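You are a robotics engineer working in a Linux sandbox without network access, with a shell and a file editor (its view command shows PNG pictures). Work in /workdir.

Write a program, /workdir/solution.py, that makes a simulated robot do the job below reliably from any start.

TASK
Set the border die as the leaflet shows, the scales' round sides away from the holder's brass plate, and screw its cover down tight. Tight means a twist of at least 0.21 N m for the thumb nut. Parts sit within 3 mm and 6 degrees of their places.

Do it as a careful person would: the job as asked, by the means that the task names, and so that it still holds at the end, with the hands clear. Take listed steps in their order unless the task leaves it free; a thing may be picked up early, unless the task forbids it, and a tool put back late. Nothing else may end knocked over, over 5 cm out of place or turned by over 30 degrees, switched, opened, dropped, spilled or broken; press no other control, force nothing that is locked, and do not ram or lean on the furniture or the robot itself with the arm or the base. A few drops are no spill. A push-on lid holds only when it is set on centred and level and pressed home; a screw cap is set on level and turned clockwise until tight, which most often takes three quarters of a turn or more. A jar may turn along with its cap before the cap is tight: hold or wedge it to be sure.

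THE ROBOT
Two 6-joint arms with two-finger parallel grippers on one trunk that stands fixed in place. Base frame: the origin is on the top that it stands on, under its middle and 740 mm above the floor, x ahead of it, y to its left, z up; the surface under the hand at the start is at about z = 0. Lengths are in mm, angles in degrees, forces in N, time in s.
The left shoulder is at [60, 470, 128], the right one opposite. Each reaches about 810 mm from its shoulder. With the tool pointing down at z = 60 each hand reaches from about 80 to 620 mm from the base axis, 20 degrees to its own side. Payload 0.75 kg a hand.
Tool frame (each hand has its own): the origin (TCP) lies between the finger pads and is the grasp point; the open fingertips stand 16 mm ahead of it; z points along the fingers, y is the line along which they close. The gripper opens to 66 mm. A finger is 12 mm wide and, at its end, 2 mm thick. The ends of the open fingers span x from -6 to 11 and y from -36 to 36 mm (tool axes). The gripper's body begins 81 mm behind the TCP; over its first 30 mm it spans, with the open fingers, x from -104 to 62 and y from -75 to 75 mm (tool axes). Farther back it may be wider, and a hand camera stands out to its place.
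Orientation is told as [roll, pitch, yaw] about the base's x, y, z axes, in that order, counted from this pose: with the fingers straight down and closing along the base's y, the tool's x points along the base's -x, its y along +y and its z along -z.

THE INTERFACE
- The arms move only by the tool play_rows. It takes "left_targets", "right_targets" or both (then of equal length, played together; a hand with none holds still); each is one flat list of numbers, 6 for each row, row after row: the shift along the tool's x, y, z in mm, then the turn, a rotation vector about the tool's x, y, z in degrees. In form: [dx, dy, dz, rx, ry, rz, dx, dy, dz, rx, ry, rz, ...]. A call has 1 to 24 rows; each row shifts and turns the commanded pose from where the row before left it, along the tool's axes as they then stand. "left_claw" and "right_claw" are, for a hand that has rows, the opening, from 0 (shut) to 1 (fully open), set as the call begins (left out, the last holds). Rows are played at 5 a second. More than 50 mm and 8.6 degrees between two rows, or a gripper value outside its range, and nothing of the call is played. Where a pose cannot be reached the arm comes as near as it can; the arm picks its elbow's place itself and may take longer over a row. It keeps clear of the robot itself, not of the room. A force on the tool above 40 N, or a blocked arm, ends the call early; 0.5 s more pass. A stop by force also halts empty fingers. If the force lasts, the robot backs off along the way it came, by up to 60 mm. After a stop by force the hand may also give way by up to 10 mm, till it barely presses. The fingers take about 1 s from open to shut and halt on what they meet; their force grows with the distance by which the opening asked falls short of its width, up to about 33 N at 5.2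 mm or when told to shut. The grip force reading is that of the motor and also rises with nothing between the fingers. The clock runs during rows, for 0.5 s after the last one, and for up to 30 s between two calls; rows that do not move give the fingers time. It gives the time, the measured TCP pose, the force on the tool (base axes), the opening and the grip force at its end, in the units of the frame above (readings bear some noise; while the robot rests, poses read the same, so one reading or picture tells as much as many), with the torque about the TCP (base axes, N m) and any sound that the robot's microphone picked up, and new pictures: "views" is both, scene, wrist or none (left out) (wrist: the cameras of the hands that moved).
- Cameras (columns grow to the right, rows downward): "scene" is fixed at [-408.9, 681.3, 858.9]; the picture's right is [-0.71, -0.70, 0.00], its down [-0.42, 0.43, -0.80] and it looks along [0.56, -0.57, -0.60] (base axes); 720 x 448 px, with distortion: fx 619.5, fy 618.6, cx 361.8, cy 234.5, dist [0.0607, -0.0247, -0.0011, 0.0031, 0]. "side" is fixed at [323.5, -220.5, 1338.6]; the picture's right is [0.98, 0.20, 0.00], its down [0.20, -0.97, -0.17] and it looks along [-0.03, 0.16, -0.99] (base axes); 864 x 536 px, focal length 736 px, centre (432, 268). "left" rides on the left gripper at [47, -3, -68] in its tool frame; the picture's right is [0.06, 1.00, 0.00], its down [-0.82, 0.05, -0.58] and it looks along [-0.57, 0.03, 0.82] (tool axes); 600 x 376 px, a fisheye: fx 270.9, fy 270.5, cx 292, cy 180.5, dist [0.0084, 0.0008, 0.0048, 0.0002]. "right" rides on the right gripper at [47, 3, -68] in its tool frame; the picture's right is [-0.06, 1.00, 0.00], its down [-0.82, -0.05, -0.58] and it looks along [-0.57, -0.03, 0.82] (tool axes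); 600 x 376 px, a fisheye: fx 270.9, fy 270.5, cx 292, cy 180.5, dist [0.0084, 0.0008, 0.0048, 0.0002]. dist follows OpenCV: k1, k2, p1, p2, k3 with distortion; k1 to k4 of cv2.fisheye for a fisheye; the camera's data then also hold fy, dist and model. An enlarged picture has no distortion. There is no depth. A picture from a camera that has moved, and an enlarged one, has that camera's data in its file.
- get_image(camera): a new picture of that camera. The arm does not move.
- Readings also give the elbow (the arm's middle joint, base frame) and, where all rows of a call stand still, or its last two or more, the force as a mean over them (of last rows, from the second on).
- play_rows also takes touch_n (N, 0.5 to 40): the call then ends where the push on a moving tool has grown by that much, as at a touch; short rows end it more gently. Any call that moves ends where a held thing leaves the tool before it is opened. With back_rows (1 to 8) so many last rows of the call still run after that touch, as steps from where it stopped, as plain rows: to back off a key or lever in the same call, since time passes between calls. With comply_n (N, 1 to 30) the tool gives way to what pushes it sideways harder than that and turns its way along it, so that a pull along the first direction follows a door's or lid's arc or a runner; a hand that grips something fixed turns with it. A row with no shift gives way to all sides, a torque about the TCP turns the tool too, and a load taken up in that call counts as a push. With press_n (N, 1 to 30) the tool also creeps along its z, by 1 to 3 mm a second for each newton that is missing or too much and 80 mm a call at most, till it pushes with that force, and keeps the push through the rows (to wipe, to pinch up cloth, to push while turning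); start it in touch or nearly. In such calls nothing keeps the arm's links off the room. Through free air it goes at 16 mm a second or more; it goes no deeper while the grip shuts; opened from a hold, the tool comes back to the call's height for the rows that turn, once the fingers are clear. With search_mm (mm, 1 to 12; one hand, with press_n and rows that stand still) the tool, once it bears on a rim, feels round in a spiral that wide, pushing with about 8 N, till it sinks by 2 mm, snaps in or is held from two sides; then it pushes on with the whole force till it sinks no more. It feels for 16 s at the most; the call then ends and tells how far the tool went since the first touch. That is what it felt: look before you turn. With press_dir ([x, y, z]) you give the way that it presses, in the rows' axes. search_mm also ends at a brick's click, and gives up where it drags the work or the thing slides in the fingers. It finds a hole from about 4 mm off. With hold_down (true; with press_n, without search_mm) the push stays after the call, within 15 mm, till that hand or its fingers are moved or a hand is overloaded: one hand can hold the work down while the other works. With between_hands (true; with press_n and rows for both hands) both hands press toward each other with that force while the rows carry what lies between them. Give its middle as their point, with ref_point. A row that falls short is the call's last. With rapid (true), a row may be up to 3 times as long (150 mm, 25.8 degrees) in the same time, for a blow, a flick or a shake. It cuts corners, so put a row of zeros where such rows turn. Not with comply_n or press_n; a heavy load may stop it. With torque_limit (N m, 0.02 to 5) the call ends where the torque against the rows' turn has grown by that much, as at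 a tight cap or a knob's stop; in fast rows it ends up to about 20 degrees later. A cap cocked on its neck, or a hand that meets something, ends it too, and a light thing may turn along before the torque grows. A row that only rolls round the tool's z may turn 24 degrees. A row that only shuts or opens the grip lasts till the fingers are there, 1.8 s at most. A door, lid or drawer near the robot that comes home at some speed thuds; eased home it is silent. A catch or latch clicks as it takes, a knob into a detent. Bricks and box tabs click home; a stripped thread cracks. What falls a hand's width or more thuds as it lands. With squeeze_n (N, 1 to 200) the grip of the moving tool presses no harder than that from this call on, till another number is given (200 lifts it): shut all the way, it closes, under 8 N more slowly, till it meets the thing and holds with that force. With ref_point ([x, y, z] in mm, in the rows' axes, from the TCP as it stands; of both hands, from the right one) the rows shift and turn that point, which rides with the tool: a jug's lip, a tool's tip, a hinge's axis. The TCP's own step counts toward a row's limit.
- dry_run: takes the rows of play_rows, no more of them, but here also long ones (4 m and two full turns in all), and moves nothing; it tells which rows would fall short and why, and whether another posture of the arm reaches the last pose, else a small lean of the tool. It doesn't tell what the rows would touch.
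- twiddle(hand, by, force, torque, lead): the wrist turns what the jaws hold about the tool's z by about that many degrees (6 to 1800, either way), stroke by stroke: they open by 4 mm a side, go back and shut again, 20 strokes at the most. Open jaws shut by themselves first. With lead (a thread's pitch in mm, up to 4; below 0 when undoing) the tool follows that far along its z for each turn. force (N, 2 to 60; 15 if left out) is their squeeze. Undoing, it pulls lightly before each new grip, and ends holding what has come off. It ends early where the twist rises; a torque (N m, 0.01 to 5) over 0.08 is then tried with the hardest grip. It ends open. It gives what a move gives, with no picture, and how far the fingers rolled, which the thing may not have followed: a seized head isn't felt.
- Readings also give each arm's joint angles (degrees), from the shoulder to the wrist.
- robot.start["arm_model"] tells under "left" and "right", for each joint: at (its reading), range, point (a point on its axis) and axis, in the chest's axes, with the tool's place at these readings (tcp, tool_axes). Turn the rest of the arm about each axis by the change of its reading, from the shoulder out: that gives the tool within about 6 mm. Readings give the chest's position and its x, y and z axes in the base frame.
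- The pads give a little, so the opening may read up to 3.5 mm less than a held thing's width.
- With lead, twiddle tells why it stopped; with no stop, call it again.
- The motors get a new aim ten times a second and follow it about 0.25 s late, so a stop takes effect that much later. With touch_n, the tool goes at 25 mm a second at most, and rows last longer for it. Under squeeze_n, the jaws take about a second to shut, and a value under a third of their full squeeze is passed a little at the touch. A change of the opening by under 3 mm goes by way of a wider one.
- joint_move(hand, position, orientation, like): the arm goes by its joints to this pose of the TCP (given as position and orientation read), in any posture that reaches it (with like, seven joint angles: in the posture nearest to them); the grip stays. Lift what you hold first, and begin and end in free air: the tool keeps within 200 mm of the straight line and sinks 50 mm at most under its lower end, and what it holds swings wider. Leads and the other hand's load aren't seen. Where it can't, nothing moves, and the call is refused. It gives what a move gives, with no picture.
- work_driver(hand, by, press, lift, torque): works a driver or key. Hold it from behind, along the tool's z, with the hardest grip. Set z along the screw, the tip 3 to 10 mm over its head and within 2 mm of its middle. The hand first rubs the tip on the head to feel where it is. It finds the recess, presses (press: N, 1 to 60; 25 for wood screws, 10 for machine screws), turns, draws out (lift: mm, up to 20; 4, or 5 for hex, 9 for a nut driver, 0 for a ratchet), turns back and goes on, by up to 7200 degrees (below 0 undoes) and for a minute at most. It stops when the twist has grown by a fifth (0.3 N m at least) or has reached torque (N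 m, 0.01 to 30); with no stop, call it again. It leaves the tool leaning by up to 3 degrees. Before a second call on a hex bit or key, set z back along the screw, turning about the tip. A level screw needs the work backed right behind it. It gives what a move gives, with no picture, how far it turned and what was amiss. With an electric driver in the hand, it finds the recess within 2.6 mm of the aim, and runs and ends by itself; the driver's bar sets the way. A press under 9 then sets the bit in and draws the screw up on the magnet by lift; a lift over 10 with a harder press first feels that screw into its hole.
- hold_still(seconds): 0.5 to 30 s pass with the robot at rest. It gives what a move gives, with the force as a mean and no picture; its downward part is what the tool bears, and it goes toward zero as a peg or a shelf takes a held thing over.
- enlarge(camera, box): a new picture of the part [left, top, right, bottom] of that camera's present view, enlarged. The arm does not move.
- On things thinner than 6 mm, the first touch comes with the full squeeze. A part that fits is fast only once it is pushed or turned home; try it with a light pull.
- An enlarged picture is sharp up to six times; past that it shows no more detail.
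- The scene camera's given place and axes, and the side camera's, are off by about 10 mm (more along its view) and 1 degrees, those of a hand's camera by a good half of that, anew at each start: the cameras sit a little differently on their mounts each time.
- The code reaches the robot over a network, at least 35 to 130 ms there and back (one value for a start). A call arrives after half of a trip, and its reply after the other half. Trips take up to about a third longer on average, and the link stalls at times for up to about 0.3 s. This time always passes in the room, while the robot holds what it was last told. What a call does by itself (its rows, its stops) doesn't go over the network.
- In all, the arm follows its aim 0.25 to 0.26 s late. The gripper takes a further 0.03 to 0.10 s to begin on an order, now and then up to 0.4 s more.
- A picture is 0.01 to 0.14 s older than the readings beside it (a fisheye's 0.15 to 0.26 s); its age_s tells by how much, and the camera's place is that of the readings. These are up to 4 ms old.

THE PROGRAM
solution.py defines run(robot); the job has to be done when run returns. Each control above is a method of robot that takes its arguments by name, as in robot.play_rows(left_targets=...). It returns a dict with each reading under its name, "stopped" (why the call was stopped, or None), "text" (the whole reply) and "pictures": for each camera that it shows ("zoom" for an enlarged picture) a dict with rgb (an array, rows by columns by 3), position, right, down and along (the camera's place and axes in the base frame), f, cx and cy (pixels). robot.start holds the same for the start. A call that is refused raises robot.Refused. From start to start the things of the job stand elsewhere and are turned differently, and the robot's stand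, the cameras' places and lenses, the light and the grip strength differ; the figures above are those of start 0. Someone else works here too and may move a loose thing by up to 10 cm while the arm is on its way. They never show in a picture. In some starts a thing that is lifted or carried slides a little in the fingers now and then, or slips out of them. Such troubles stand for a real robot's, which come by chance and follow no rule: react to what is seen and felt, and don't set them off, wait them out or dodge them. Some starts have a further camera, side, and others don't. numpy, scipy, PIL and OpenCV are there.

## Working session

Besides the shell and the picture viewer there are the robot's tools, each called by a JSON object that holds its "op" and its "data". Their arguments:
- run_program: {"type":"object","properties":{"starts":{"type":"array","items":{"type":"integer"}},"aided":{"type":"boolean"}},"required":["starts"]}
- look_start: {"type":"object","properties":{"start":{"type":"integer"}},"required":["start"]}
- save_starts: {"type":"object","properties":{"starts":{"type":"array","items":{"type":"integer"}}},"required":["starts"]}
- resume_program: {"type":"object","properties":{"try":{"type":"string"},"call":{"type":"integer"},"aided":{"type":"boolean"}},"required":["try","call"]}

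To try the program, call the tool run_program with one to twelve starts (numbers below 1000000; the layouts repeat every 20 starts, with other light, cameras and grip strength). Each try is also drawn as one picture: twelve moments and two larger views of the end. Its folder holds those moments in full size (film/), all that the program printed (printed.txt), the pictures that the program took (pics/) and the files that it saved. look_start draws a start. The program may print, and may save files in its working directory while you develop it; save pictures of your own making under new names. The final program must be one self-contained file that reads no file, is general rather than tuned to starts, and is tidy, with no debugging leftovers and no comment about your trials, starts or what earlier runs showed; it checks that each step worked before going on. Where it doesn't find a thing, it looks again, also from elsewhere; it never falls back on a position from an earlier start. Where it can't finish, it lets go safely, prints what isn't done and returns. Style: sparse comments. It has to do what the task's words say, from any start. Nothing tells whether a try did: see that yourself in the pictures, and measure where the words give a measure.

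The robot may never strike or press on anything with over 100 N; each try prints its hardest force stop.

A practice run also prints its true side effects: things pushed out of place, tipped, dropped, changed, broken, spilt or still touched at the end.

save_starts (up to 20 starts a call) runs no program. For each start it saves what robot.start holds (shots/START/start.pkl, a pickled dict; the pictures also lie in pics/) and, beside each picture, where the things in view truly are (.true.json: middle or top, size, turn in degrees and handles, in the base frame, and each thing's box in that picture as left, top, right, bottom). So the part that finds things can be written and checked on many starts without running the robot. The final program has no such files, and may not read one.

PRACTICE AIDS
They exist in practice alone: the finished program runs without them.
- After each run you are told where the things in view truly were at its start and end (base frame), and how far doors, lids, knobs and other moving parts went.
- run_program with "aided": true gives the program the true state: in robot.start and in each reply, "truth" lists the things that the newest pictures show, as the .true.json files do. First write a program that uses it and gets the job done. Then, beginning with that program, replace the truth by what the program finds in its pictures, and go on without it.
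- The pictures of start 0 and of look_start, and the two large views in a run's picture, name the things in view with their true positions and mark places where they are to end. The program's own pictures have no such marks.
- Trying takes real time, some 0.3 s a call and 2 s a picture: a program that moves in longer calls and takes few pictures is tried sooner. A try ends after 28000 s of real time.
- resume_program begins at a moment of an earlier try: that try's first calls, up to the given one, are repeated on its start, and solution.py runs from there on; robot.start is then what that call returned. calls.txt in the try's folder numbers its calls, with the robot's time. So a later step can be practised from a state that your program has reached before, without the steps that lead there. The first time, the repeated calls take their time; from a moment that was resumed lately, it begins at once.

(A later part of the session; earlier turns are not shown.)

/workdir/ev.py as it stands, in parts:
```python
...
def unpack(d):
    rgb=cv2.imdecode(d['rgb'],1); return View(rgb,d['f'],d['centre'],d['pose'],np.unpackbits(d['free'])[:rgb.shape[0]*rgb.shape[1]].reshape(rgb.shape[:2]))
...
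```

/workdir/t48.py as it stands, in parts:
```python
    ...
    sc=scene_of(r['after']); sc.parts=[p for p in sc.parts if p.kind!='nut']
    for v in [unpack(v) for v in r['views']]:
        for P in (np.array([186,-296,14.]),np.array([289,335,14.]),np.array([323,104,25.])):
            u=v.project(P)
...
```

View /workdir/v/s.png

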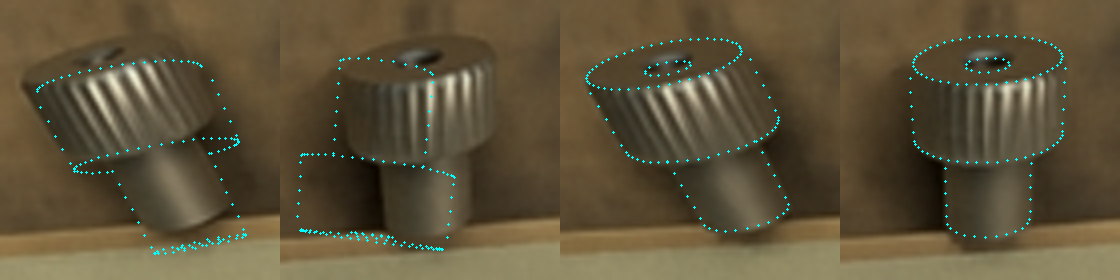

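```bash
cd /workdir && python3 - <<'E'
s=open('t48.py').read()
s=s.replace("for v in [unpack(v) for v in r['views']]:","for v in [boost(unpack(v)) for v in r['views']]:")
s=s.replace("R=rests","""def boost(v):
    t=v.tone; L=t.mean(2,keepdims=True); g=float(sys.argv[1]); v.tone=(L*float(sys.argv[2])+g*cv2.GaussianBlur(t-L,(0,0),.7)).astype(np.float32); return v
R=rests""",1).replace("sl[:6]","sl[:12]").replace("F[:3]","F[:2]").replace("np.array([289,335,14.]),","")
open('t48.py','w').write(s)
E
python3 t48.py 1 1 | cut -c1-100; echo; python3 t48.py 3 1| cut -c1-100; echo;  python3 t48.py 3 0.6| cut -c1-100
```

```text
[ 186. -296.   14.] q0.73 s0.26 k0.50/20 c0.32 t70 z12 | q0.72 s0.35 k0.49/20 c0.24 t88 z29
[323. 104.  25.] q0.86 s0.54 k-0.11/12 c0.23 t0 z24 | q0.67 s0.41 k0.36/21 c0.25 t71 z25
[ 186. -296.   14.] q0.78 s0.29 k0.40/19 c0.32 t70 z13 | q0.76 s0.29 k0.39/19 c0.27 t71 z24
[323. 104.  25.] q0.92 s0.82 k0.00/0 c0.17 t1 z24 | q0.56 s0.41 k0.00/0 c0.17 t174 z22
[323. 104.  25.] q0.70 s0.48 k-0.16/3 c0.18 t0 z24 | q0.49 s0.30 k-0.00/20 c0.17 t69 z24
[323. 104.  25.] q0.75 s0.58 k-0.17/0 c0.21 t0 z25 | q0.45 s0.25 k0.11/20 c0.13 t88 z34
[ 186. -296.   14.] q0.74 s0.34 k0.47/20 c0.30 t68 z13 | q0.71 s0.33 k0.46/20 c0.27 t69 z24
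[323. 104.  25.] q0.85 s0.55 k-0.16/11 c0.23 t0 z24 | q0.62 s0.39 k0.13/21 c0.23 t69 z25
[ 186. -296.   14.] q0.81 s0.37 k0.38/19 c0.27 t70 z24 | q0.80 s0.37 k0.41/19 c0.31 t69 z14
[323. 104.  25.] q0.89 s0.83 k0.00/0 c0.16 t1 z24 | q0.56 s0.41 k0.00/0 c0.17 t174 z23
[323. 104.  25.] q0.73 s0.53 k0.31/15 c0.15 t69 z23 | q0.66 s0.28 k0.38/7 c0.28 t90 z27
[323. 104.  25.] q0.66 s0.45 k-0.07/3 c0.18 t1 z24 | q0.44 s0.26 k0.03/20 c0.17 t69 z24
[323. 104.  25.] q0.75 s0.58 k-0.27/0 c0.21 t1 z25 | q0.44 s0.26 k0.12/20 c0.13 t88 z34

[ 186. -296.   14.] q0.76 s0.29 k0.53/20 c0.36 t71 z12 | q0.77 s0.40 k0.51/20 c0.28 t88 z29
[323. 104.  25.] q0.87 s0.56 k-0.12/12 c0.24 t0 z24 | q0.67 s0.42 k0.35/21 c0.26 t71 z25
[ 186. -296.   14.] q0.78 s0.35 k0.44/19 c0.33 t70 z13 | q0.77 s0.35 k0.44/19 c0.29 t71 z23
[323. 104.  25.] q0.92 s0.82 k0.00/0 c0.18 t1 z24 | q0.56 s0.41 k0.00/0 c0.17 t175 z22
[323. 104.  25.] q0.73 s0.51 k-0.19/3 c0.18 t0 z24 | q0.55 s0.30 k-0.09/20 c0.20 t71 z27
[323. 104.  25.] q0.84 s0.68 k-0.18/0 c0.22 t0 z25 | q0.45 s0.25 k0.13/20 c0.14 t88 z34
[ 186. -296.   14.] q0.78 s0.42 k0.50/20 c0.31 t88 z18 | q0.74 s0.40 k0.50/20 c0.33 t69 z13
[323. 104.  25.] q0.86 s0.56 k-0.20/11 c0.23 t0 z24 | q0.63 s0.39 k0.13/21 c0.24 t69 z25
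[ 186. -296.   14.] q0.80 s0.42 k0.46/19 c0.34 t69 z14 | q0.79 s0.41 k0.44/19 c0.29 t70 z24
[323. 104.  25.] q0.89 s0.83 k0.00/0 c0.17 t1 z24 | q0.56 s0.42 k0.00/0 c0.17 t174 z23
[323. 104.  25.] q0.72 s0.53 k0.31/15 c0.16 t69 z23 | q0.74 s0.40 k0.09/0 c0.37 t68 z29
[323. 104.  25.] q0.69 s0.48 k-0.08/3 c0.18 t0 z24 | q0.39 s0.19 k0.27/20 c0.16 t89 z25
[323. 104.  25.] q0.80 s0.67 k-0.26/0 c0.22 t1 z25 | q0.45 s0.26 k0.14/20 c0.15 t89 z33

[ 186. -296.   14.] q0.71 s0.27 k0.46/20 c0.28 t71 z12 | q0.71 s0.37 k0.44/20 c0.23 t88 z29
[323. 104.  25.] q0.78 s0.48 k-0.09/12 c0.16 t0 z24 | q0.60 s0.32 k0.26/21 c0.19 t71 z25
[ 186. -296.   14.] q0.72 s0.32 k0.38/19 c0.21 t71 z23 | q0.71 s0.32 k0.38/19 c0.25 t71 z13
[323. 104.  25.] q0.90 s0.76 k0.00/0 c0.11 t1 z24 | q0.50 s0.39 k0.00/0 c0.11 t176 z22
[323. 104.  25.] q0.64 s0.44 k-0.16/3 c0.08 t0 z24 | q0.37 s0.22 k0.05/20 c0.08 t70 z24
[323. 104.  25.] q0.78 s0.62 k-0.12/0 c0.14 t0 z25 | q0.41 s0.32 k-0.12/0 c0.14 t179 z24
[ 186. -296.   14.] q0.71 s0.39 k0.41/20 c0.25 t88 z18 | q0.66 s0.35 k0.41/20 c0.23 t88 z29
[323. 104.  25.] q0.76 s0.48 k-0.16/11 c0.16 t0 z24 | q0.56 s0.32 k0.11/21 c0.17 t69 z25
[ 186. -296.   14.] q0.75 s0.38 k0.39/19 c0.24 t69 z13 | q0.74 s0.37 k0.37/20 c0.23 t89 z17
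[323. 104.  25.] q0.86 s0.77 k0.00/0 c0.10 t1 z24 | q0.54 s0.39 k0.00/0 c0.10 t175 z23
[323. 104.  25.] q0.65 s0.45 k0.24/15 c0.09 t69 z23 | q0.68 s0.34 k0.09/0 c0.26 t68 z29
[323. 104.  25.] q0.62 s0.41 k-0.07/2 c0.08 t0 z24 | q0.29 s0.16 k0.21/20 c0.10 t89 z25
[323. 104.  25.] q0.76 s0.61 k-0.17/0 c0.14 t0 z24 | q0.42 s0.21 k0.00/20 c0.13 t90 z26
```

View /workdir/v/s.png

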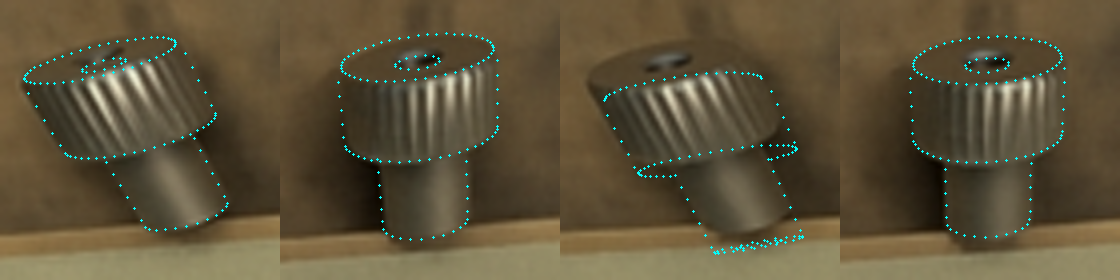

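```bash
cd /workdir; ls; wc -l src/*.py dev/*.py; cat build.sh; cat src/p1.py
```

```text
D.pkl
__pycache__
build.sh
calls.py
dev
ev.py
fing.pkl
hold.pkl
items.pkl
lg.sh
parfit.py
pics
pics.py
replay.py
runs
rv.py
shots
show.py
solution.py
src
src_011
src_016
src_024
start0
t1.py
t10.py
t11.py
t12.py
t13.py
t14.py
t15.py
t16.py
t17.py
t18.py
t19.py
t2.py
t20.py
t21.py
t22.py
t23.py
t3.py
t30.py
t31.py
t32.py
t33.py
t34.py
t35.py
t36.py
t4.py
t40.py
t41.py
t42.py
t43.py
t44.py
t45.py
t46.py
t47.py
t48.py
t5.py
t6.py
t7.py
t8.py
t9.py
tools.py
v
   299 src/p1.py
   210 src/p2.py
   224 src/p3.py
   301 src/p4.py
   161 src/p5.py
   608 src/p6.py
    53 dev/base.py
    44 dev/hook.py
    31 dev/kin.py
    88 dev/p4_old.py
  1847 dev/sol.py
   112 dev/vis.py
    10 dev/x1.py
    18 dev/x2.py
    40 dev/x3.py
     7 dev/x4.py
    20 dev/x5.py
    26 dev/x6.py
    22 dev/x7.py
    18 dev/x8.py
  4139 total
#!/bin/bash
# build.sh [experiment file]: joins the parts into solution.py
cd /workdir; cat src/p?.py dev/hook.py > dev/sol.py; cat dev/sol.py $1 > solution.py; python3 -m py_compile solution.py
"""Sets the border die: six dies into the holder, the cover over them, both thumb nuts tight.

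All measuring is done with the hand cameras, by fitting edge models of the parts to enlarged
pictures. Views of the holder calibrate each arm. Lengths are in mm, angles in radians, and
poses are 4 x 4 matrices.
"""
from functools import cached_property

import cv2
import numpy as np
from numpy.linalg import inv, norm
from scipy.spatial.transform import Rotation

DEG = np.pi / 180
EX, EY, EZ = np.eye(3)
DOWN = np.diag([-1.0, 1.0, -1.0])

# The holder's frame: origin on the board under its middle, x away from the brass plate.
ORDER = ("red", "blue", "green", "yellow", "blue", "red")
POCKETS = (65.0, 39.0, 13.0, -13.0, -39.0, -65.0)
STUDS = (98.0, -98.0)
BOARD_TOP = 12.0
RIM, POCKET_FLOOR, STUD_TOP = 23.0, 10.0, 59.0
SHOULDER, DIE_TOP = 23.0, 46.0
COVER_TOP, NUT_TOP = 8.6, 26.0
NUT_SEAT = POCKET_FLOOR + SHOULDER + COVER_TOP
THREAD, PITCH = 7.0, 1.25  # a nut drops over its stud and then screws down this far

# Parts of a hand camera's picture to enlarge.
WIDE, MIDDLE, NEAR, WHOLE = (100, 0, 500, 150), (150, 0, 450, 188), (180, 0, 420, 190), (140, 60, 460, 340)


# ---------------------------------------------------------------- poses

def pose(p=(0, 0, 0), R=np.eye(3)):
    T = np.eye(4)
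    T[:3, :3], T[:3, 3] = R, p
    return T


def rot(v):
    return cv2.Rodrigues(np.asarray(v, float))[0]


def rotvec(R):
    return Rotation.from_matrix(R).as_rotvec()


def shift(x=0.0, y=0.0, z=0.0):
    return pose((x, y, z))


def turn(v):
    return pose(R=rot(v))


def twist(d):
    return pose(d[:3], rot(d[3:]))


def untwist(T):
    return np.r_[T[:3, 3], rotvec(T[:3, :3])]


def apply(T, X):
    return np.asarray(X, float) @ T[:3, :3].T + T[:3, 3]


def unit(v):
    return v / (norm(v, axis=-1, keepdims=True) + 1e-12)


def squared(R):
    U, _, V = np.linalg.svd(R)
    return U @ V


def tilt(T):
    return np.arccos(np.clip(T[2, 2], -1, 1))


def heading(T):
    return np.arctan2(T[1, 0] - T[0, 1], T[0, 0] + T[1, 1])


def spread(mm, deg):
    """Weights of a prior on a pose, from its standard deviations."""
    return np.diag(1 / np.r_[np.ones(3) * mm, np.ones(3) * deg * DEG] ** 2)


# ---------------------------------------------------------------- shapes

def rect(x0, x1, y0, y1):
    return np.array([[x0, y0], [x1, y0], [x1, y1], [x0, y1]], float)


def square(w, y=0.0):
    return rect(-w / 2, w / 2, y - w / 2, y + w / 2)


def circle(r, y=0.0, n=24):
    a = np.arange(n) * 2 * np.pi / n
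    return np.c_[r * np.cos(a), y + r * np.sin(a)]


def corners(poly, *heights):
    return np.array([[x, y, z] for z in heights for x, y in poly])


def solid(poly, z0, z1):
    """The planes (normal, offset) of a prism."""
    d = unit(np.roll(poly, -1, 0) - poly)
    n = np.c_[d[:, 1], -d[:, 0]]
    return np.r_[np.c_[n, np.zeros(len(n)), (n * poly).sum(1)], [[0, 0, 1, z1], [0, 0, -1, -z0]]]


def moved(planes, T):
    normals = planes[:, :3] @ T[:3, :3].T
    return np.c_[normals, planes[:, 3] + normals @ T[:3, 3]]


def clearance(solids, points, margins=0.0):
    return min(((planes[:, :3] @ points.T - planes[:, 3:]).max(0) - margins).min() for planes in solids)


def hidden(solids, eye, X, grow):
    out = np.zeros(len(X), bool)
    for planes in solids:
        d = (X - eye) @ planes[:, :3].T
        t = (planes[:, 3] + grow - planes[:, :3] @ eye) / np.where(abs(d) < 1e-9, 1e-9, d)
        out |= np.where(d < 0, t, 0).max(1).clip(0) < np.where(d >= 0, t, 1).min(1).clip(None, 1)
    return out


class Shape:
    """Convex solids, and samples of their edges: point, tangent, two face normals, weight, outline only."""

    def __init__(self, step):
        self.step, self.rows, self.solids, self.points = step, [], [], np.zeros((0, 3))

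    def edge(self, a, b, n1=EZ, n2=EZ, weight=1.0, outline=False):
        a, b = np.array(a, float), np.array(b, float)
        n = max(1, round(norm(b - a) / self.step))
        for t in (np.arange(n) + 0.5) / n:
            self.rows.append(np.r_[a + t * (b - a), unit(b - a), n1, n2, weight, outline])

    def rim(self, poly, z, weight=1.0, facing=EZ):
        for a, b in zip(poly, np.roll(poly, -1, 0)):
            self.edge([*a, z], [*b, z], facing, facing, weight)
        return self

    def prism(self, poly, z0, z1, top=1.0, side=1.0, foot=1.0):
        planes = solid(poly, z0, z1)
        normals = planes[:-2, :3]
        for a, b, n, m in zip(poly, np.roll(poly, -1, 0), normals, np.roll(normals, 1, 0)):
            if top:
                self.edge([*a, z1], [*b, z1], n, EZ, top)
            if foot:
                self.edge([*a, z0], [*b, z0], n, -EZ, foot)
            if side:
                self.edge([*a, z0], [*a, z1], n, m, side, len(poly) > 8)
        self.solids.append(planes)
        self.points = np.r_[self.points, corners(poly, z0, z1)]
        return self

    @cached_property
    def table(self):
        return np.array(self.rows)

    @cached_property
    def middle(self):
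        return (self.points.min(0) + self.points.max(0)) / 2

    @cached_property
    def radius(self):
        return norm(self.points - self.middle, axis=1).max()


def joined(things):
    """One shape made of several, each at its pose."""
    whole = Shape(0)
    for shape, T in things:
        t = shape.table
        directions = (t[:, 3:12].reshape(-1, 3) @ T[:3, :3].T).reshape(-1, 9)
        whole.rows += list(np.c_[apply(T, t[:, :3]), directions, t[:, 12:]])
        whole.solids += [moved(planes, T) for planes in shape.solids]
        whole.points = np.r_[whole.points, apply(T, shape.points)]
    return whole


def lowest(shape, R):
    return (shape.points @ R[2]).min()


def holder_shape():
    s = Shape(4).prism(rect(-23.95, 23.95, -116, 116), 0.4, RIM - 0.1, foot=0.4)
    s.prism(rect(-25.3, -15, -40, 40), 1, 23.7, foot=0, side=0)
    for y in POCKETS:
        s.rim(square(20.86, y), RIM - 0.1)
    for y in STUDS:
        s.prism(circle(3.9, y, 16), RIM, STUD_TOP - 0.5, top=0.15, foot=0)
    return s


def cover_shape():
    s = Shape(4).prism(rect(-18.85, 18.85, -113.9, 113.9), 0.2, 8.8, foot=0.6)
    s.solids = [solid(bar * side, 0.2, 8.8) for side in (1, -1)
                for bar in (rect(8.8, 18.85, -114, 114), rect(-18.85, 18.85, 74.2, 114))]
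    for side in (1, -1):
        s.rim(circle(4.8, STUDS[0] * side, 12), 8.8)
        s.edge([-18, 82.2 * side, 8.8], [18, 82.2 * side, 8.8])
        for z, weight in ((8.8, 1), (0.2, 0.6)):
            s.edge([8.8 * side, -74, z], [8.8 * side, 74, z], weight=weight)
            s.edge([-8, 74.2 * side, z], [8, 74.2 * side, z], weight=6)
    return s


HEAD = corners(square(15.4), SHOULDER, 44.7)
FOOT = corners(square(19.5), 0.3, 22.7)
ARC = np.linspace(0, np.pi, 11)
EMBLEMS = {"red": np.c_[6.75 * np.cos(ARC), 11.1 * np.sin(ARC) - 5.3][:, ::-1] * [1, -1],
           "blue": circle(6.2, 0, 16), "yellow": circle(6.9, 0, 4), "green": circle(5.0, 0, 8)}


def die_shape(kind):
    """The scale's round side is along x."""
    s = Shape(2).prism(square(19.5), 0.3, 22.7, 0.5, 0.5, 0.5).prism(square(15.4), 22.7, 44.7)
    if kind == "green":
        return s.rim(circle(1, 0, 16) * np.tile([[6.9], [3.3]], (8, 1)), DIE_TOP, 0.6)
    s.prism(EMBLEMS[kind], 44.7, DIE_TOP, side=0, foot=0.4)
    if kind == "blue":
        s.rim(circle(3.75, 0, 10), DIE_TOP)
    return s


def paint_spots(kind):
    """Spots on a die's head: point, normal, and whether the white emblem is there."""
    spots = []
    for x, y in np.ndindex(13, 13):
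        x, y = x - 6.0, y - 6.0
        inside = cv2.pointPolygonTest(EMBLEMS[kind].astype(np.float32), (x, y), True)
        inside = {"blue": min(inside, np.hypot(x, y) - 3.75), "green": inside - 1.2 * np.sign(inside) * min(
            abs(inside) / 1.2, 1)}.get(kind, inside)
        if abs(inside) > 0.7:
            spots.append([x, y, DIE_TOP - 0.3, 0, 0, 1, inside > 0])
    for k, y, z in np.ndindex(4, 5, 7):
        R = rot(k * np.pi / 2 * EZ)
        spots.append([*R @ [7.7, 3 * y - 6, 27 + 2.5 * z], *R[:, 0], 0])
    return np.array(spots)


def nut_shape():
    s = Shape(2).prism(circle(14.8), 14.6, 25, top=0, side=0.7, foot=0.35).prism(circle(8.7), 0.3, 14.6, top=0)
    for a, b in zip(circle(14.15), np.roll(circle(14.15), -1, 0)):
        s.edge([*a, NUT_TOP], [*b, NUT_TOP], unit(np.r_[a + b, 0]))
    s.points = np.r_[s.points, corners(circle(14.15), NUT_TOP)]
    return s.rim(circle(4.25, 0, 14), 25.2, 2).rim(circle(4.5, 0, 14), 0.3, 2, -EZ)


def finger_outline(width, side):
    """What the hand's camera sees of one finger, from its root round the tip and back."""
    points = np.array([[-25.7, 6.6, -50], [-1.6, 0, 16.1], [8.4, 0, 16], [8.4, 1.6, 16], [12.6, 11.2, -5.3],
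                       [19.5, 26, -40]])
    return (points + [0, width / 2 - 0.13, 0]) * [1, side, 1]


def finger_shape(width):
    s = Shape(1.5)
    for side in (-1, 1):
        points = finger_outline(width, side)[:5]
        points[0] += 0.3 * (points[1] - points[0])
            s.edge(a, b, -EZ, -EZ)
    return s


def block(near, far, step):
    """Points that fill a tapering block, given by (x0, x1, y0, y1, z) of its two ends."""
    layers = np.linspace(near, far, int(abs(far[4] - near[4]) / step) + 2)
    return np.array([[x, y, z] for x0, x1, y0, y1, z in layers for x in np.linspace(x0, x1, int((x1 - x0) / step) + 2)
                     for y in np.linspace(y0, y1, int((y1 - y0) / step) + 2)])


FINGER_SECTIONS = (-1.6, 8.4, 0, 1.6, 16), (-9, 12.6, 0, 11.2, -5), (-22, 20, 4, 26, -40), (-30, 33, 6, 26, -58)
FINGER = np.concatenate([block(a, b, step) for a, b, step in zip(FINGER_SECTIONS, FINGER_SECTIONS[1:], (6, 11, 14))])
PALM = np.concatenate([block((*section, z0), (*section, z1), 17) for section, z0, z1 in (
    ((-36, 30, -78, 78), -81, -97), ((36, 66, -20, 20), -70, -103), ((-120, -40, -22, 22), -103, -153),
    ((-33, 33, -33, 33), -115, -250))])


def hand_points(width):
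    finger = FINGER + [0, width / 2, 0]
    return np.r_[finger, finger * [1, -1, 1], PALM]


HOLDER = holder_shape()
SPOTS = {kind: paint_spots(kind) for kind in EMBLEMS}
SHAPES = {kind: die_shape(kind) for kind in EMBLEMS} | {
    "nut": nut_shape(), "cover": cover_shape(), "tumbler": Shape(3).prism(circle(24), 0, 58, side=0.3, foot=0)}
```

```bash
cd /workdir; cat src/p2.py src/p3.py
```

```text
# ---------------------------------------------------------------- pictures

HUES = {"red": (-2, 15, 0.45), "yellow": (52, 11, 0.58), "green": (130, 40, 0.23), "blue": (218, 26, 0.3)}


class View:
    """A pinhole picture. `pose` is the camera's; fits work on poses of parts in the camera's frame."""

    def __init__(self, rgb, f, centre, camera, free=None):
        self.rgb, self.f, self.centre, self.pose = rgb, f, np.array(centre, float), camera
        self.free = np.ones(rgb.shape[:2], np.uint8) if free is None else free
        self.found = {}

    @cached_property
    def tone(self):
        return cv2.GaussianBlur(np.log(self.rgb.astype(np.float32) + 25), (0, 0), 0.8)

    @cached_property
    def grain(self):
        """Each pixel's edge direction, doubled, with a length that saturates for a clear edge."""
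        gx, gy = cv2.Sobel(self.tone, -1, 1, 0) / 8, cv2.Sobel(self.tone, -1, 0, 1) / 8
        xx, yy, xy = (gx * gx).sum(2), (gy * gy).sum(2), (gx * gy).sum(2)
        field = np.dstack([xx - yy, 2 * xy]) * (self.free / (xx + yy + 0.05 ** 2))[..., None]
        return cv2.GaussianBlur(field.astype(np.float32), (0, 0), 1.0)

    @cached_property
    def hsv(self):
        return cv2.cvtColor(cv2.GaussianBlur(self.rgb.astype(np.float32), (0, 0), 0.7) + 2, cv2.COLOR_RGB2HSV)

    def pixel(self, X):
        return X[..., :2] / np.maximum(X[..., 2:], 1) * self.f + self.centre

    def project(self, X):
        return self.pixel(apply(inv(self.pose), X))

    def ray(self, u):
        d = (np.asarray(u, float) - self.centre) / self.f
        return unit(np.concatenate([d, np.ones(d.shape[:-1] + (1,))], -1) @ self.pose[:3, :3].T)

    def on_plane(self, u, z):
        d = self.ray(u)
        return self.pose[:3, 3] + d * (z - self.pose[2, 3]) / np.minimum(d[..., 2:], -0.05)

    def shows(self, u, margin=3):
        h, w = self.free.shape
        x, y = np.clip(u, 0, [w - 1, h - 1]).astype(int).T
        return (u > margin).all(-1) & (u < [w - 1 - margin, h - 1 - margin]).all(-1) & (self.free[y, x] > 0)

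    def mask_fingers(self, mount, width):
        for side in (-1, 1):
            points = finger_outline(width, side)
            points = np.r_[points, [points[-1] + [0, 150 * side, 0], points[0] + [0, 150 * side, 0]]]
            outline = np.round(self.pixel(apply(inv(mount), points))).astype(np.int32)
            cv2.fillPoly(self.free, [outline], 0)
            cv2.polylines(self.free, [outline], True, 0, 9)

    def from_above(self, z, scale, half):
        """The picture as a camera at the same place, looking straight down, would take it."""
        camera = pose(self.pose[:3, 3], DOWN)
        f, n = scale * (camera[2, 3] - z), int(2 * half * scale)
        K = np.array([[self.f, 0, self.centre[0]], [0, self.f, self.centre[1]], [0, 0, 1]])
        H = K @ self.pose[:3, :3].T @ DOWN @ inv([[f, 0, n / 2], [0, f, n / 2], [0, 0, 1]])
        rgb = cv2.GaussianBlur(self.rgb, (0, 0), max(0.3, 0.5 * self.f / f))
        rgb = cv2.warpPerspective(rgb, H, (n, n), flags=cv2.INTER_LINEAR | cv2.WARP_INVERSE_MAP)
        free = cv2.warpPerspective(self.free, H, (n, n), flags=cv2.INTER_NEAREST | cv2.WARP_INVERSE_MAP)
        free[np.tensordot(H[2, 1::-1], np.indices((n, n)), 1) + H[2, 2] < 0.1] = 0
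        return View(rgb, f, (n / 2, n / 2), camera, cv2.erode(free, np.ones((7, 7))))

    def samples(self, shape, T, others=(), anywhere=False):
        t, eye = shape.table, inv(T)[:3, 3]
        first, second = (((eye - t[:, :3]) * t[:, k:k + 3]).sum(1) > 0 for k in (6, 9))
        t = t[np.where(t[:, 13] > 0, first != second, first | second)]
        X = apply(T, t[:, :3])
        t = t[(X[:, 2] > 20) & (anywhere | self.shows(self.pixel(X)))]
        t = t[~hidden(shape.solids, eye, t[:, :3], -0.15)]
        for other, place in others:
            t = t[~hidden(other.solids, inv(place)[:3, 3], apply(inv(place) @ T, t[:, :3]), 0.8)]
        return t

    def lines(self, t, T):
        X = apply(T, t[:, :3])
        u = self.pixel(X)
        d = unit(self.pixel(X + 0.1 * t[:, 3:6] @ T[:3, :3].T) - u)
        return X, u, d, np.c_[-d[:, 1], d[:, 0]]

    def scores(self, t, T, span):
        """How well edge samples agree with the picture, for shifts of up to `span` pixels."""
        if len(t) < 10:
            return np.zeros((2 * span + 1, 2 * span + 1), np.float32)
        _, u, _, n = self.lines(t, T)
        u = np.round(u).astype(int)
        low, size = u.min(0), np.ptp(u, axis=0) + 1
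        pattern = np.zeros((size[1], size[0], 2), np.float32)
        doubled = np.c_[n[:, 0] ** 2 - n[:, 1] ** 2, 2 * n[:, 0] * n[:, 1]]
        np.add.at(pattern, tuple((u - low).T[::-1]), doubled * t[:, 12:13] / t[:, 12].sum())
        move = np.array([[1, 0, span - low[0]], [0, 1, span - low[1]]], float)
        field = cv2.warpAffine(self.grain, move, tuple(size + 2 * span), flags=cv2.INTER_NEAREST)
        return cv2.matchTemplate(field, pattern, cv2.TM_CCORR)

    def shifted(self, shape, T, pixels):
        return shift(*(pixels * apply(T, shape.table[:, :3].mean(0))[2] / self.f)) @ T

    def slide(self, shape, T, span, others=()):
        """The best score within `span` pixels, and the pose shifted there."""
        _, best, _, at = cv2.minMaxLoc(self.scores(self.samples(shape, T, others), T, span))
        return best, self.shifted(shape, T, np.array(at) - span)

    def match(self, t, T, reach):
        """For each sample, the offset to the nearest clear edge across it and that edge's strength."""
        X, u, d, n = self.lines(t, T)
        k = np.arange(-int(2.5 * reach) - 3, int(2.5 * reach) + 4.0)
        profile = sum(cv2.remap(self.tone, ((u + j * d)[:, None] + k[:, None] * n[:, None]).astype(np.float32),
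                                None, cv2.INTER_LINEAR, borderMode=cv2.BORDER_REPLICATE) for j in (-2, 0, 2)) / 3
        g, k = norm(profile[:, 2:] - profile[:, :-2], axis=2), k[2:-2]
        a, b, c = g[:, :-2], g[:, 1:-1], g[:, 2:]
        strength = b ** 2 / (b ** 2 + 0.08 ** 2) * ((b >= a) & (b >= c))
        i = (strength * (1 + 0.25 * np.minimum(b, 1)) * np.exp(-0.5 * (k / (1.5 * reach)) ** 2)).argmax(1)
        a, b, c, strength = (v[np.arange(len(i)), i] for v in (a, b, c, strength))
        return X, n, k[i] + np.clip(0.5 * (a - c) / np.minimum(a - 2 * b + c, -1e-6), -0.5, 0.5), strength

    def fit(self, shape, T, prior, reaches=(6, 4, 3, 2, 1.5, 1, 1), others=(), expected=None):
        """Returns the fitted pose, the share of edges that were found, and the fit's own weights."""
        expected = T if expected is None else expected
        quality, H = 0.0, np.zeros((6, 6))
        for reach in reaches:
            t = self.samples(shape, T, others)
            if len(t) < 12:
                return T, 0.0, np.zeros((6, 6))
            X, n, off, strength = self.match(t, T, reach)
            G = np.c_[n, -(n * X[:, :2]).sum(1) / X[:, 2]] * (self.f / X[:, 2:]) @ T[:3, :3]
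            J = np.c_[G, np.cross(t[:, :3], G)]
            w = t[:, 12] * strength / (1 + (off / (0.7 * reach)) ** 2) / (4 * reach)
            H = (J.T * w) @ J
            T = T @ twist(np.linalg.solve(H + prior, J.T @ (w * off) + prior @ untwist(inv(T) @ expected)))
            length = t[:, 12] * norm(np.cross(unit(X), t[:, 3:6] @ T[:3, :3].T), axis=1)
            quality = length @ (strength * (abs(off) < 1.5)) / length.sum()
        return T, quality, H

    def in_sight(self, shape, T, others):
        """The share of a shape's edges that nothing hides."""
        return len(self.samples(shape, T, others)) / (len(self.samples(shape, T, anywhere=True)) + 1)

    def colour(self, X):
        """The median colour at points given in the camera's frame."""
        u = self.pixel(X)
        x, y = np.round(u[self.shows(u, 1)]).astype(int).T
        return np.median(self.rgb[y, x], axis=0) + 1 if len(x) else np.ones(3)

    @cached_property
    def painted(self):
        h, s, v = cv2.split(self.hsv)
        return {kind: ((abs((h - hue + 180) % 360 - 180) < leeway) & (s > vivid) & (v > 28)) * self.free
                for kind, (hue, leeway, vivid) in HUES.items()}

    def tinted(self, kind, x, y):
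        """How well pixels fit a die's paint, which may be washed out by glare or lie in deep shadow."""
        (hue, leeway, vivid), (h, s, v) = HUES[kind], self.hsv[y, x].T
        faint = (abs((h - hue + 180) % 360 - 180) < 1.4 * leeway) & (s > vivid - 0.2)
        return np.max([self.painted[kind][y, x], 0.8 * faint, 0.7 * (v < 30) * (kind in ("blue", "green"))], axis=0)

    def patches(self, kind):
        """Convex outlines of the patches that have a die's colour."""
        mask = cv2.morphologyEx(self.painted[kind], cv2.MORPH_CLOSE, np.ones((3, 3)))
        outlines = cv2.findContours(cv2.medianBlur(mask, 3), cv2.RETR_EXTERNAL, cv2.CHAIN_APPROX_SIMPLE)[0]
        return [cv2.convexHull(c).astype(np.float32) for c in outlines if cv2.contourArea(c) > 40]

    def paint(self, kind, T, others=()):
        """How well the head's colour and the white emblem agree with a die's pose."""
        spots, eye = SPOTS[kind], inv(T)[:3, 3]
        X = apply(T, spots[:, :3])
        weight = ((unit(eye - spots[:, :3]) * spots[:, 3:6]).sum(1) - 0.2).clip(0) * self.shows(self.pixel(X))
        weight *= ~hidden(SHAPES[kind].solids[:1], eye, spots[:, :3], 0.5)
        for other, place in others:
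            weight *= ~hidden(other.solids, inv(place)[:3, 3], apply(inv(place), X), 0.8)
        x, y = np.round(self.pixel(X[weight > 0])).astype(int).T
        weight, white = weight[weight > 0], spots[weight > 0, 6] > 0
        right = np.where(white, self.painted[kind][y, x] == 0, self.tinted(kind, x, y))
        return np.prod([(weight[k] @ right[k] + share * prior) / (weight[k].sum() + prior)
                        for k, prior, share in ((white, 4, 1), (~white, 0.5, 0.6))])

    def spin(self, kind, T, others=()):
        """Of a red die's four quarter turns, the one that puts x along the scale's round side."""
        turns = [T @ turn(k * np.pi / 2 * EZ) for k in range(4 if kind == "red" else 1)]
        return max(turns, key=lambda T: self.paint(kind, T, others))

    def overlap(self, X, outline):
        hull = cv2.convexHull(self.pixel(X).astype(np.float32))
        common = cv2.intersectConvexConvex(hull, outline)[0]
        return common / (cv2.contourArea(hull) + cv2.contourArea(outline) - common)

    def sweep(self, shape, z, turns, scale, tiles=1, peaks=1, count=3, near=None):
        """Poses (best first) at which the shape may rest on height z, turned in one of the given ways."""
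        above, half = self.from_above(z + 20, scale, 330), 280 / tiles
        span, found = int(half * scale) + 2, []
        middles = above.pose[:2, 3] + (2 * np.array(list(np.ndindex(tiles, tiles))) + 1 - tiles) * half
        for middle in middles if near is None else [near[:2]]:
            for R in turns:
                T = inv(above.pose) @ pose([*middle, z - lowest(shape, R)], R)
                scores = above.scores(above.samples(shape, T, anywhere=True), T, span)
                for _ in range(peaks):
                    _, best, _, at = cv2.minMaxLoc(scores)
                    found.append((best, above.pose @ above.shifted(shape, T, np.array(at) - span)))
                    cv2.circle(scores, at, int(15 * scale), 0, -1)
        kept = []
        for best, T in sorted(found, key=lambda f: -f[0]):
            if best > 0.1 and len(kept) < count and sum(norm(T[:3, 3] - K[:3, 3]) < 25 for K in kept) < 3:
                kept.append(T)
        return [inv(self.pose) @ T for T in kept]


# ---------------------------------------------------------------- arms

class Trouble(Exception):
    """A step did not work; the caller may try it anew."""


class Arm:
    """One arm. Joint angles here are true ones: the readings plus the calibrated offsets."""

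    JOINTS = [0, 1, 3, 4, 5, 6]
    RAISE = np.array([0, -1, 0, 0, 1, 0])

    def __init__(self, robot, name):
        self.robot, self.name, self.side = robot, name, 1 if name == "left" else -1
        start = robot.start
        model, chest = start["arm_model"][name], np.array(start["chest position"], float)
        self.zero, self.limits = (np.array(model[key])[self.JOINTS] * DEG for key in ("at", "range"))
        self.pivots = np.array(model["point"])[self.JOINTS] + chest
        self.axes = unit(np.array(model["axis"])[self.JOINTS])
        self.tool = pose(model["tcp"] + chest, squared(np.transpose(model["tool_axes"])))
        self.offset, self.sag, self.gains = np.zeros(6), np.zeros(6), np.ones(3)
        self.lag = np.array([0.3, 0.75, 0.3, 0.1, 0.2, 0.2]) * DEG  # how far friction holds a joint off its aim
        self.idle = []  # the wrist's torque while it rolls with nothing in the fingers
        self.note(start)
        self.aim, self.synced = self.read, False
        picture = start["pictures"][name]
        camera = pose(picture["position"], squared(np.transpose([picture[k] for k in ("right", "down", "along")])))
        self.mount = self.finger_mount = self.given_mount = inv(self.fk(self.read)) @ camera

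    def chain(self, q):
        R, t, axes, pivots = np.eye(3), np.zeros(3), [], []
        for axis, pivot, angle in zip(self.axes, self.pivots, q - self.zero):
            axes.append(R @ axis)
            pivots.append(R @ pivot + t)
            R = R @ rot(axis * angle)
            t = pivots[-1] - R @ pivot
        return pose(t, R) @ self.tool, np.array(axes), np.array(pivots)

    def fk(self, q):
        return self.chain(q)[0]

    def solve(self, T, q):
        for _ in range(25):
            now, axes, pivots = self.chain(q)
            error = np.r_[T[:3, 3] - now[:3, 3], 200 * rotvec(T[:3, :3] @ now[:3, :3].T)]
            if abs(error).max() < 0.01:
                return q
            J = np.c_[np.cross(axes, now[:3, 3] - pivots), 200 * axes]
            step = np.linalg.solve(J @ J.T + 10 * np.eye(6), J @ error)
            q = q + step / max(1, abs(step).max() / 0.5)
        return None

    def ik(self, T):
        """Joint angles for a pose, or None where it lies too near the arm's limits."""
        wrist = apply(T, [0, 0, -200]) - self.pivots[1]
        if norm(wrist) > 599:
            return None
        q = np.array([np.arctan2(-self.side * wrist[1], wrist[0]), 0.5, 1.1, 0, 1.5, 0])
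        q[5] = rotvec(self.fk(q)[:3, :3].T @ T[:3, :3]) @ self.tool[:3, :3].T @ self.axes[5]
        q = self.solve(T, q)
        if q is None:
            return None
        q = (q + np.pi) % (2 * np.pi) - np.pi
        read = q - self.offset
        inside = (read > self.limits[:, 0] + 4 * DEG).all() and (read < self.limits[:, 1] - 4 * DEG).all()
        return q if inside and read[2] > 16 * DEG and read[4] > 9 * DEG else None

    def note(self, reply):
        self.reply = reply
        angles = Rotation.from_euler("xyz", reply[self.name + "_orientation"], degrees=True)
        guess = np.array(reply[self.name + "_joint angles"])[self.JOINTS] * DEG
        q = self.solve(pose(reply[self.name + "_position"], angles.as_matrix() @ DOWN), guess)
        self.read = guess if q is None else q
        self.width = reply[self.name + "_width"]
        return reply

    @property
    def q(self):
        return self.read + self.offset

    @property
    def pose(self):
        return self.fk(self.q)

    def play(self, aims, claw=None, **options):
        """Plays the rows that take the commanded joints through `aims`; returns why it stopped, if it did."""
        for first in range(0, len(aims), 24):
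            poses = [self.fk(q) for q in [self.aim, *aims[first:first + 24]]]
            rows = [untwist(inv(a) @ b) / [1, 1, 1, DEG, DEG, DEG] for a, b in zip(poses, poses[1:])]
            call = {self.name + "_targets": np.round(rows, 5).ravel().tolist(), **options}
            if claw is not None:
                call[self.name + "_claw"] = float(np.clip(claw / 66, 0, 1))
            self.note(self.robot.play_rows(**call))
            self.aim = aims[first:first + 24][-1]
            stopped = self.reply["stopped"]
            if stopped:
                self.aim, self.synced = self.read - self.sag, False
            if stopped and "left the tool" in stopped:
                raise Trouble("a part slipped out of the fingers")
            if stopped:
                return stopped
        return None

    def steps(self, path, mm):
        """Commanded joints, a row apart, along true joint angles; each joint is led by its lag."""
        aims, last = [self.aim], self.q
        for q in path:
            lead = self.lag * np.tanh((q - last) / (0.2 * self.lag))
            start, goal, last = aims[-1], q - self.offset - self.sag + lead, q
            poses = [self.fk(start + (goal - start) * k / 6) for k in range(7)]
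            d = np.array([untwist(inv(a) @ b) for a, b in zip(poses, poses[1:])])
            n = int(6 * max(norm(d[:, :3], axis=1).max() / mm, norm(d[:, 3:], axis=1).max() / (7.5 * DEG))) + 1
            aims += [start + (goal - start) * (k + 1) / n for k in range(n)]
        return aims[1:]

    def follow(self, path, mm=35, learn=0.5, **options):
        aims, rest = self.steps(path, mm), path[-1] - self.offset - self.sag
        stopped = self.play(aims + [aims[-1]] * 2 + [(aims[-1] + rest) / 2, rest, rest], **options)
        if not stopped:
            self.sag = self.sag + learn * (self.q - path[-1])
        return stopped

    def glide(self, goals, mm, learn=0.0, **options):
        """Goes through poses along straight lines."""
        path = [self.q]
        for start, goal in zip([self.pose, *goals], goals):
            d = untwist(inv(start) @ goal)
            n = int(max(norm(d[:3]) / 12, norm(d[3:]) / (6 * DEG))) + 1
            for k in range(n):
                path.append(self.solve(start @ twist(d * (k + 1) / n), path[-1]))
                if path[-1] is None:
                    raise Trouble("a pose is out of reach")
        return self.follow(path[1:], mm, learn, **options)

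    def settle(self, goal, across, along=2.0, point=(0, 0, 0), rounds=6):
        """Corrects the pose in free air until a point of the tool is near enough to its place."""
        for _ in range(rounds):
            error = apply(self.pose, point) - apply(goal, point)
            log("   settle", error, rotvec(self.pose[:3, :3] @ goal[:3, :3].T) / DEG)
            if norm(error[:2]) < across and abs(error[2]) < along and norm(untwist(inv(goal) @ self.pose)[3:]) < 0.5 * DEG:
                break
            self.glide([goal], 10, 0.5)

    def sync(self):
        """Gives the robot's aim outright, since a stop leaves it at a place that is not told."""
        T, like, self.synced = self.fk(self.aim), np.insert(self.aim, 2, 0) / DEG, True
        angles = Rotation.from_matrix(T[:3, :3] @ DOWN).as_euler("xyz", degrees=True)
        self.note(self.robot.joint_move(hand=self.name, position=T[:3, 3].tolist(), orientation=angles.tolist(),
                                        like=like.tolist()))

    def measure_friction(self):
        self.sync()
        centre, behind = self.aim, []
        for sign in (1, -1, 1, -1):
            self.play([centre + sign * 1.8 * DEG * k for k in (0, 0.3, 0.55, 0.75, 0.9, 1, 1, 1)])
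            behind.append(self.aim - self.read)
        self.sag = -np.mean(behind, axis=0)
        self.lag = (self.lag + 2 * np.clip([1, -1, 1, -1] @ np.array(behind) / 4, 0.1 * DEG, 1.6 * DEG)) / 3
        log("friction", self.name, np.array(behind) / DEG, self.sag / DEG, self.lag / DEG)

    def grip(self, width):
        self.play([self.aim] * 2, claw=width)

    @property
    def rolled(self):
        """The last joint's angle, counted clockwise."""
        return -self.side * self.read[5]

    def roll(self, angle, pace, rest=0, **options):
        """Turns the last joint alone to an angle, by at most `pace` a row."""
        goal = np.r_[self.aim[:5], -self.side * angle]
        aims = np.linspace(self.aim, goal, int(abs(goal - self.aim)[5] / pace) + 2)[1:]
        return self.play([*aims, *[goal] * rest], **options)

    def strain(self, angle):
        """Rolls slowly on to an angle; returns the clockwise torque that the wrist then gives."""
        self.roll(angle, 3.5 * DEG, rest=1)
        return self.reply[self.name + "_torque"][2]

    def raised(self, q, height):
        """The posture with the hand lifted by the shoulder."""
        q = q + self.RAISE * max(height, 0) / max(norm((self.fk(q)[:3, 3] - self.pivots[1])[:2]), 250)
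        return np.clip(q, *(self.limits.T + self.offset + [[4 * DEG], [-4 * DEG]]))

    def picture(self, box, masked=True):
        picture = self.robot.enlarge(camera=self.name, box=list(box))["pictures"]["zoom"]
        view = View((picture["rgb"] * self.gains).astype(np.uint8), picture["f"],
                    (picture["cx"] - 0.5, picture["cy"] - 0.5), self.pose @ self.mount)
        view.arm, view.read = self, self.read
        if masked:
            view.mask_fingers(self.mount, self.width)
        return view


def calibrate(arms, sightings, holder):
    """Fits the arms' joint offsets and camera mounts, and the holder's place, to sightings of the holder."""
    size = 12 * len(arms) + 4
    each = np.r_[np.array([1.2, 1.5, 1.5, 2.5, 2.0, 2.0]) * DEG, [0.5] * 3, [0.25 * DEG] * 3]
    prior = 1 / np.r_[np.tile(each, len(arms)), 300, 300, 0.7, 3] ** 2
    for round_ in range(4):
        now = np.concatenate([np.r_[a.offset, untwist(a.mount @ inv(a.finger_mount))] for a in arms]
                             + [[0, 0, holder[2, 3] - BOARD_TOP, 0]])
        H, g = np.diag(prior), -prior * now
        for arm, read, seen, weights in sightings:
            tool, axes, pivots = arm.chain(read + arm.offset)
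            place = tool @ arm.mount @ seen
            error = untwist(inv(place) @ holder)
            axes, pivots = np.r_[axes, tool[:3, :3].T], np.r_[pivots, [tool[:3, 3]] * 3]
            turns = np.c_[np.cross(axes, place[:3, 3] - pivots), axes]
            J, k = np.zeros((size, 6)), 12 * arms.index(arm)
            J[k:k + 6], J[k + 6:k + 9, :3], J[k + 9:k + 12] = turns[:6], tool[:3, :3].T, turns[6:]
            J[-4:-1, :3], J[-1, 5] = -np.eye(3), -1
            J = (J.reshape(size, 2, 3) @ place[:3, :3]).reshape(size, 6)
            W = inv(inv(weights / 4 + spread(30, 10)) + inv(spread(0.6, 0.15)))
            if round_ > 1:
                W /= 1 + error @ W @ error / 25
            H, g = H + J @ W @ J.T, g + J @ W @ error
        step = np.linalg.solve(H, g)
        for arm, d in zip(arms, step[:-4].reshape(-1, 12)):
            arm.offset, arm.mount = arm.offset + d[:6], twist(d[6:]) @ arm.mount
        holder = shift(*step[-4:-1]) @ holder @ turn(step[-1] * EZ)
    return holder
```

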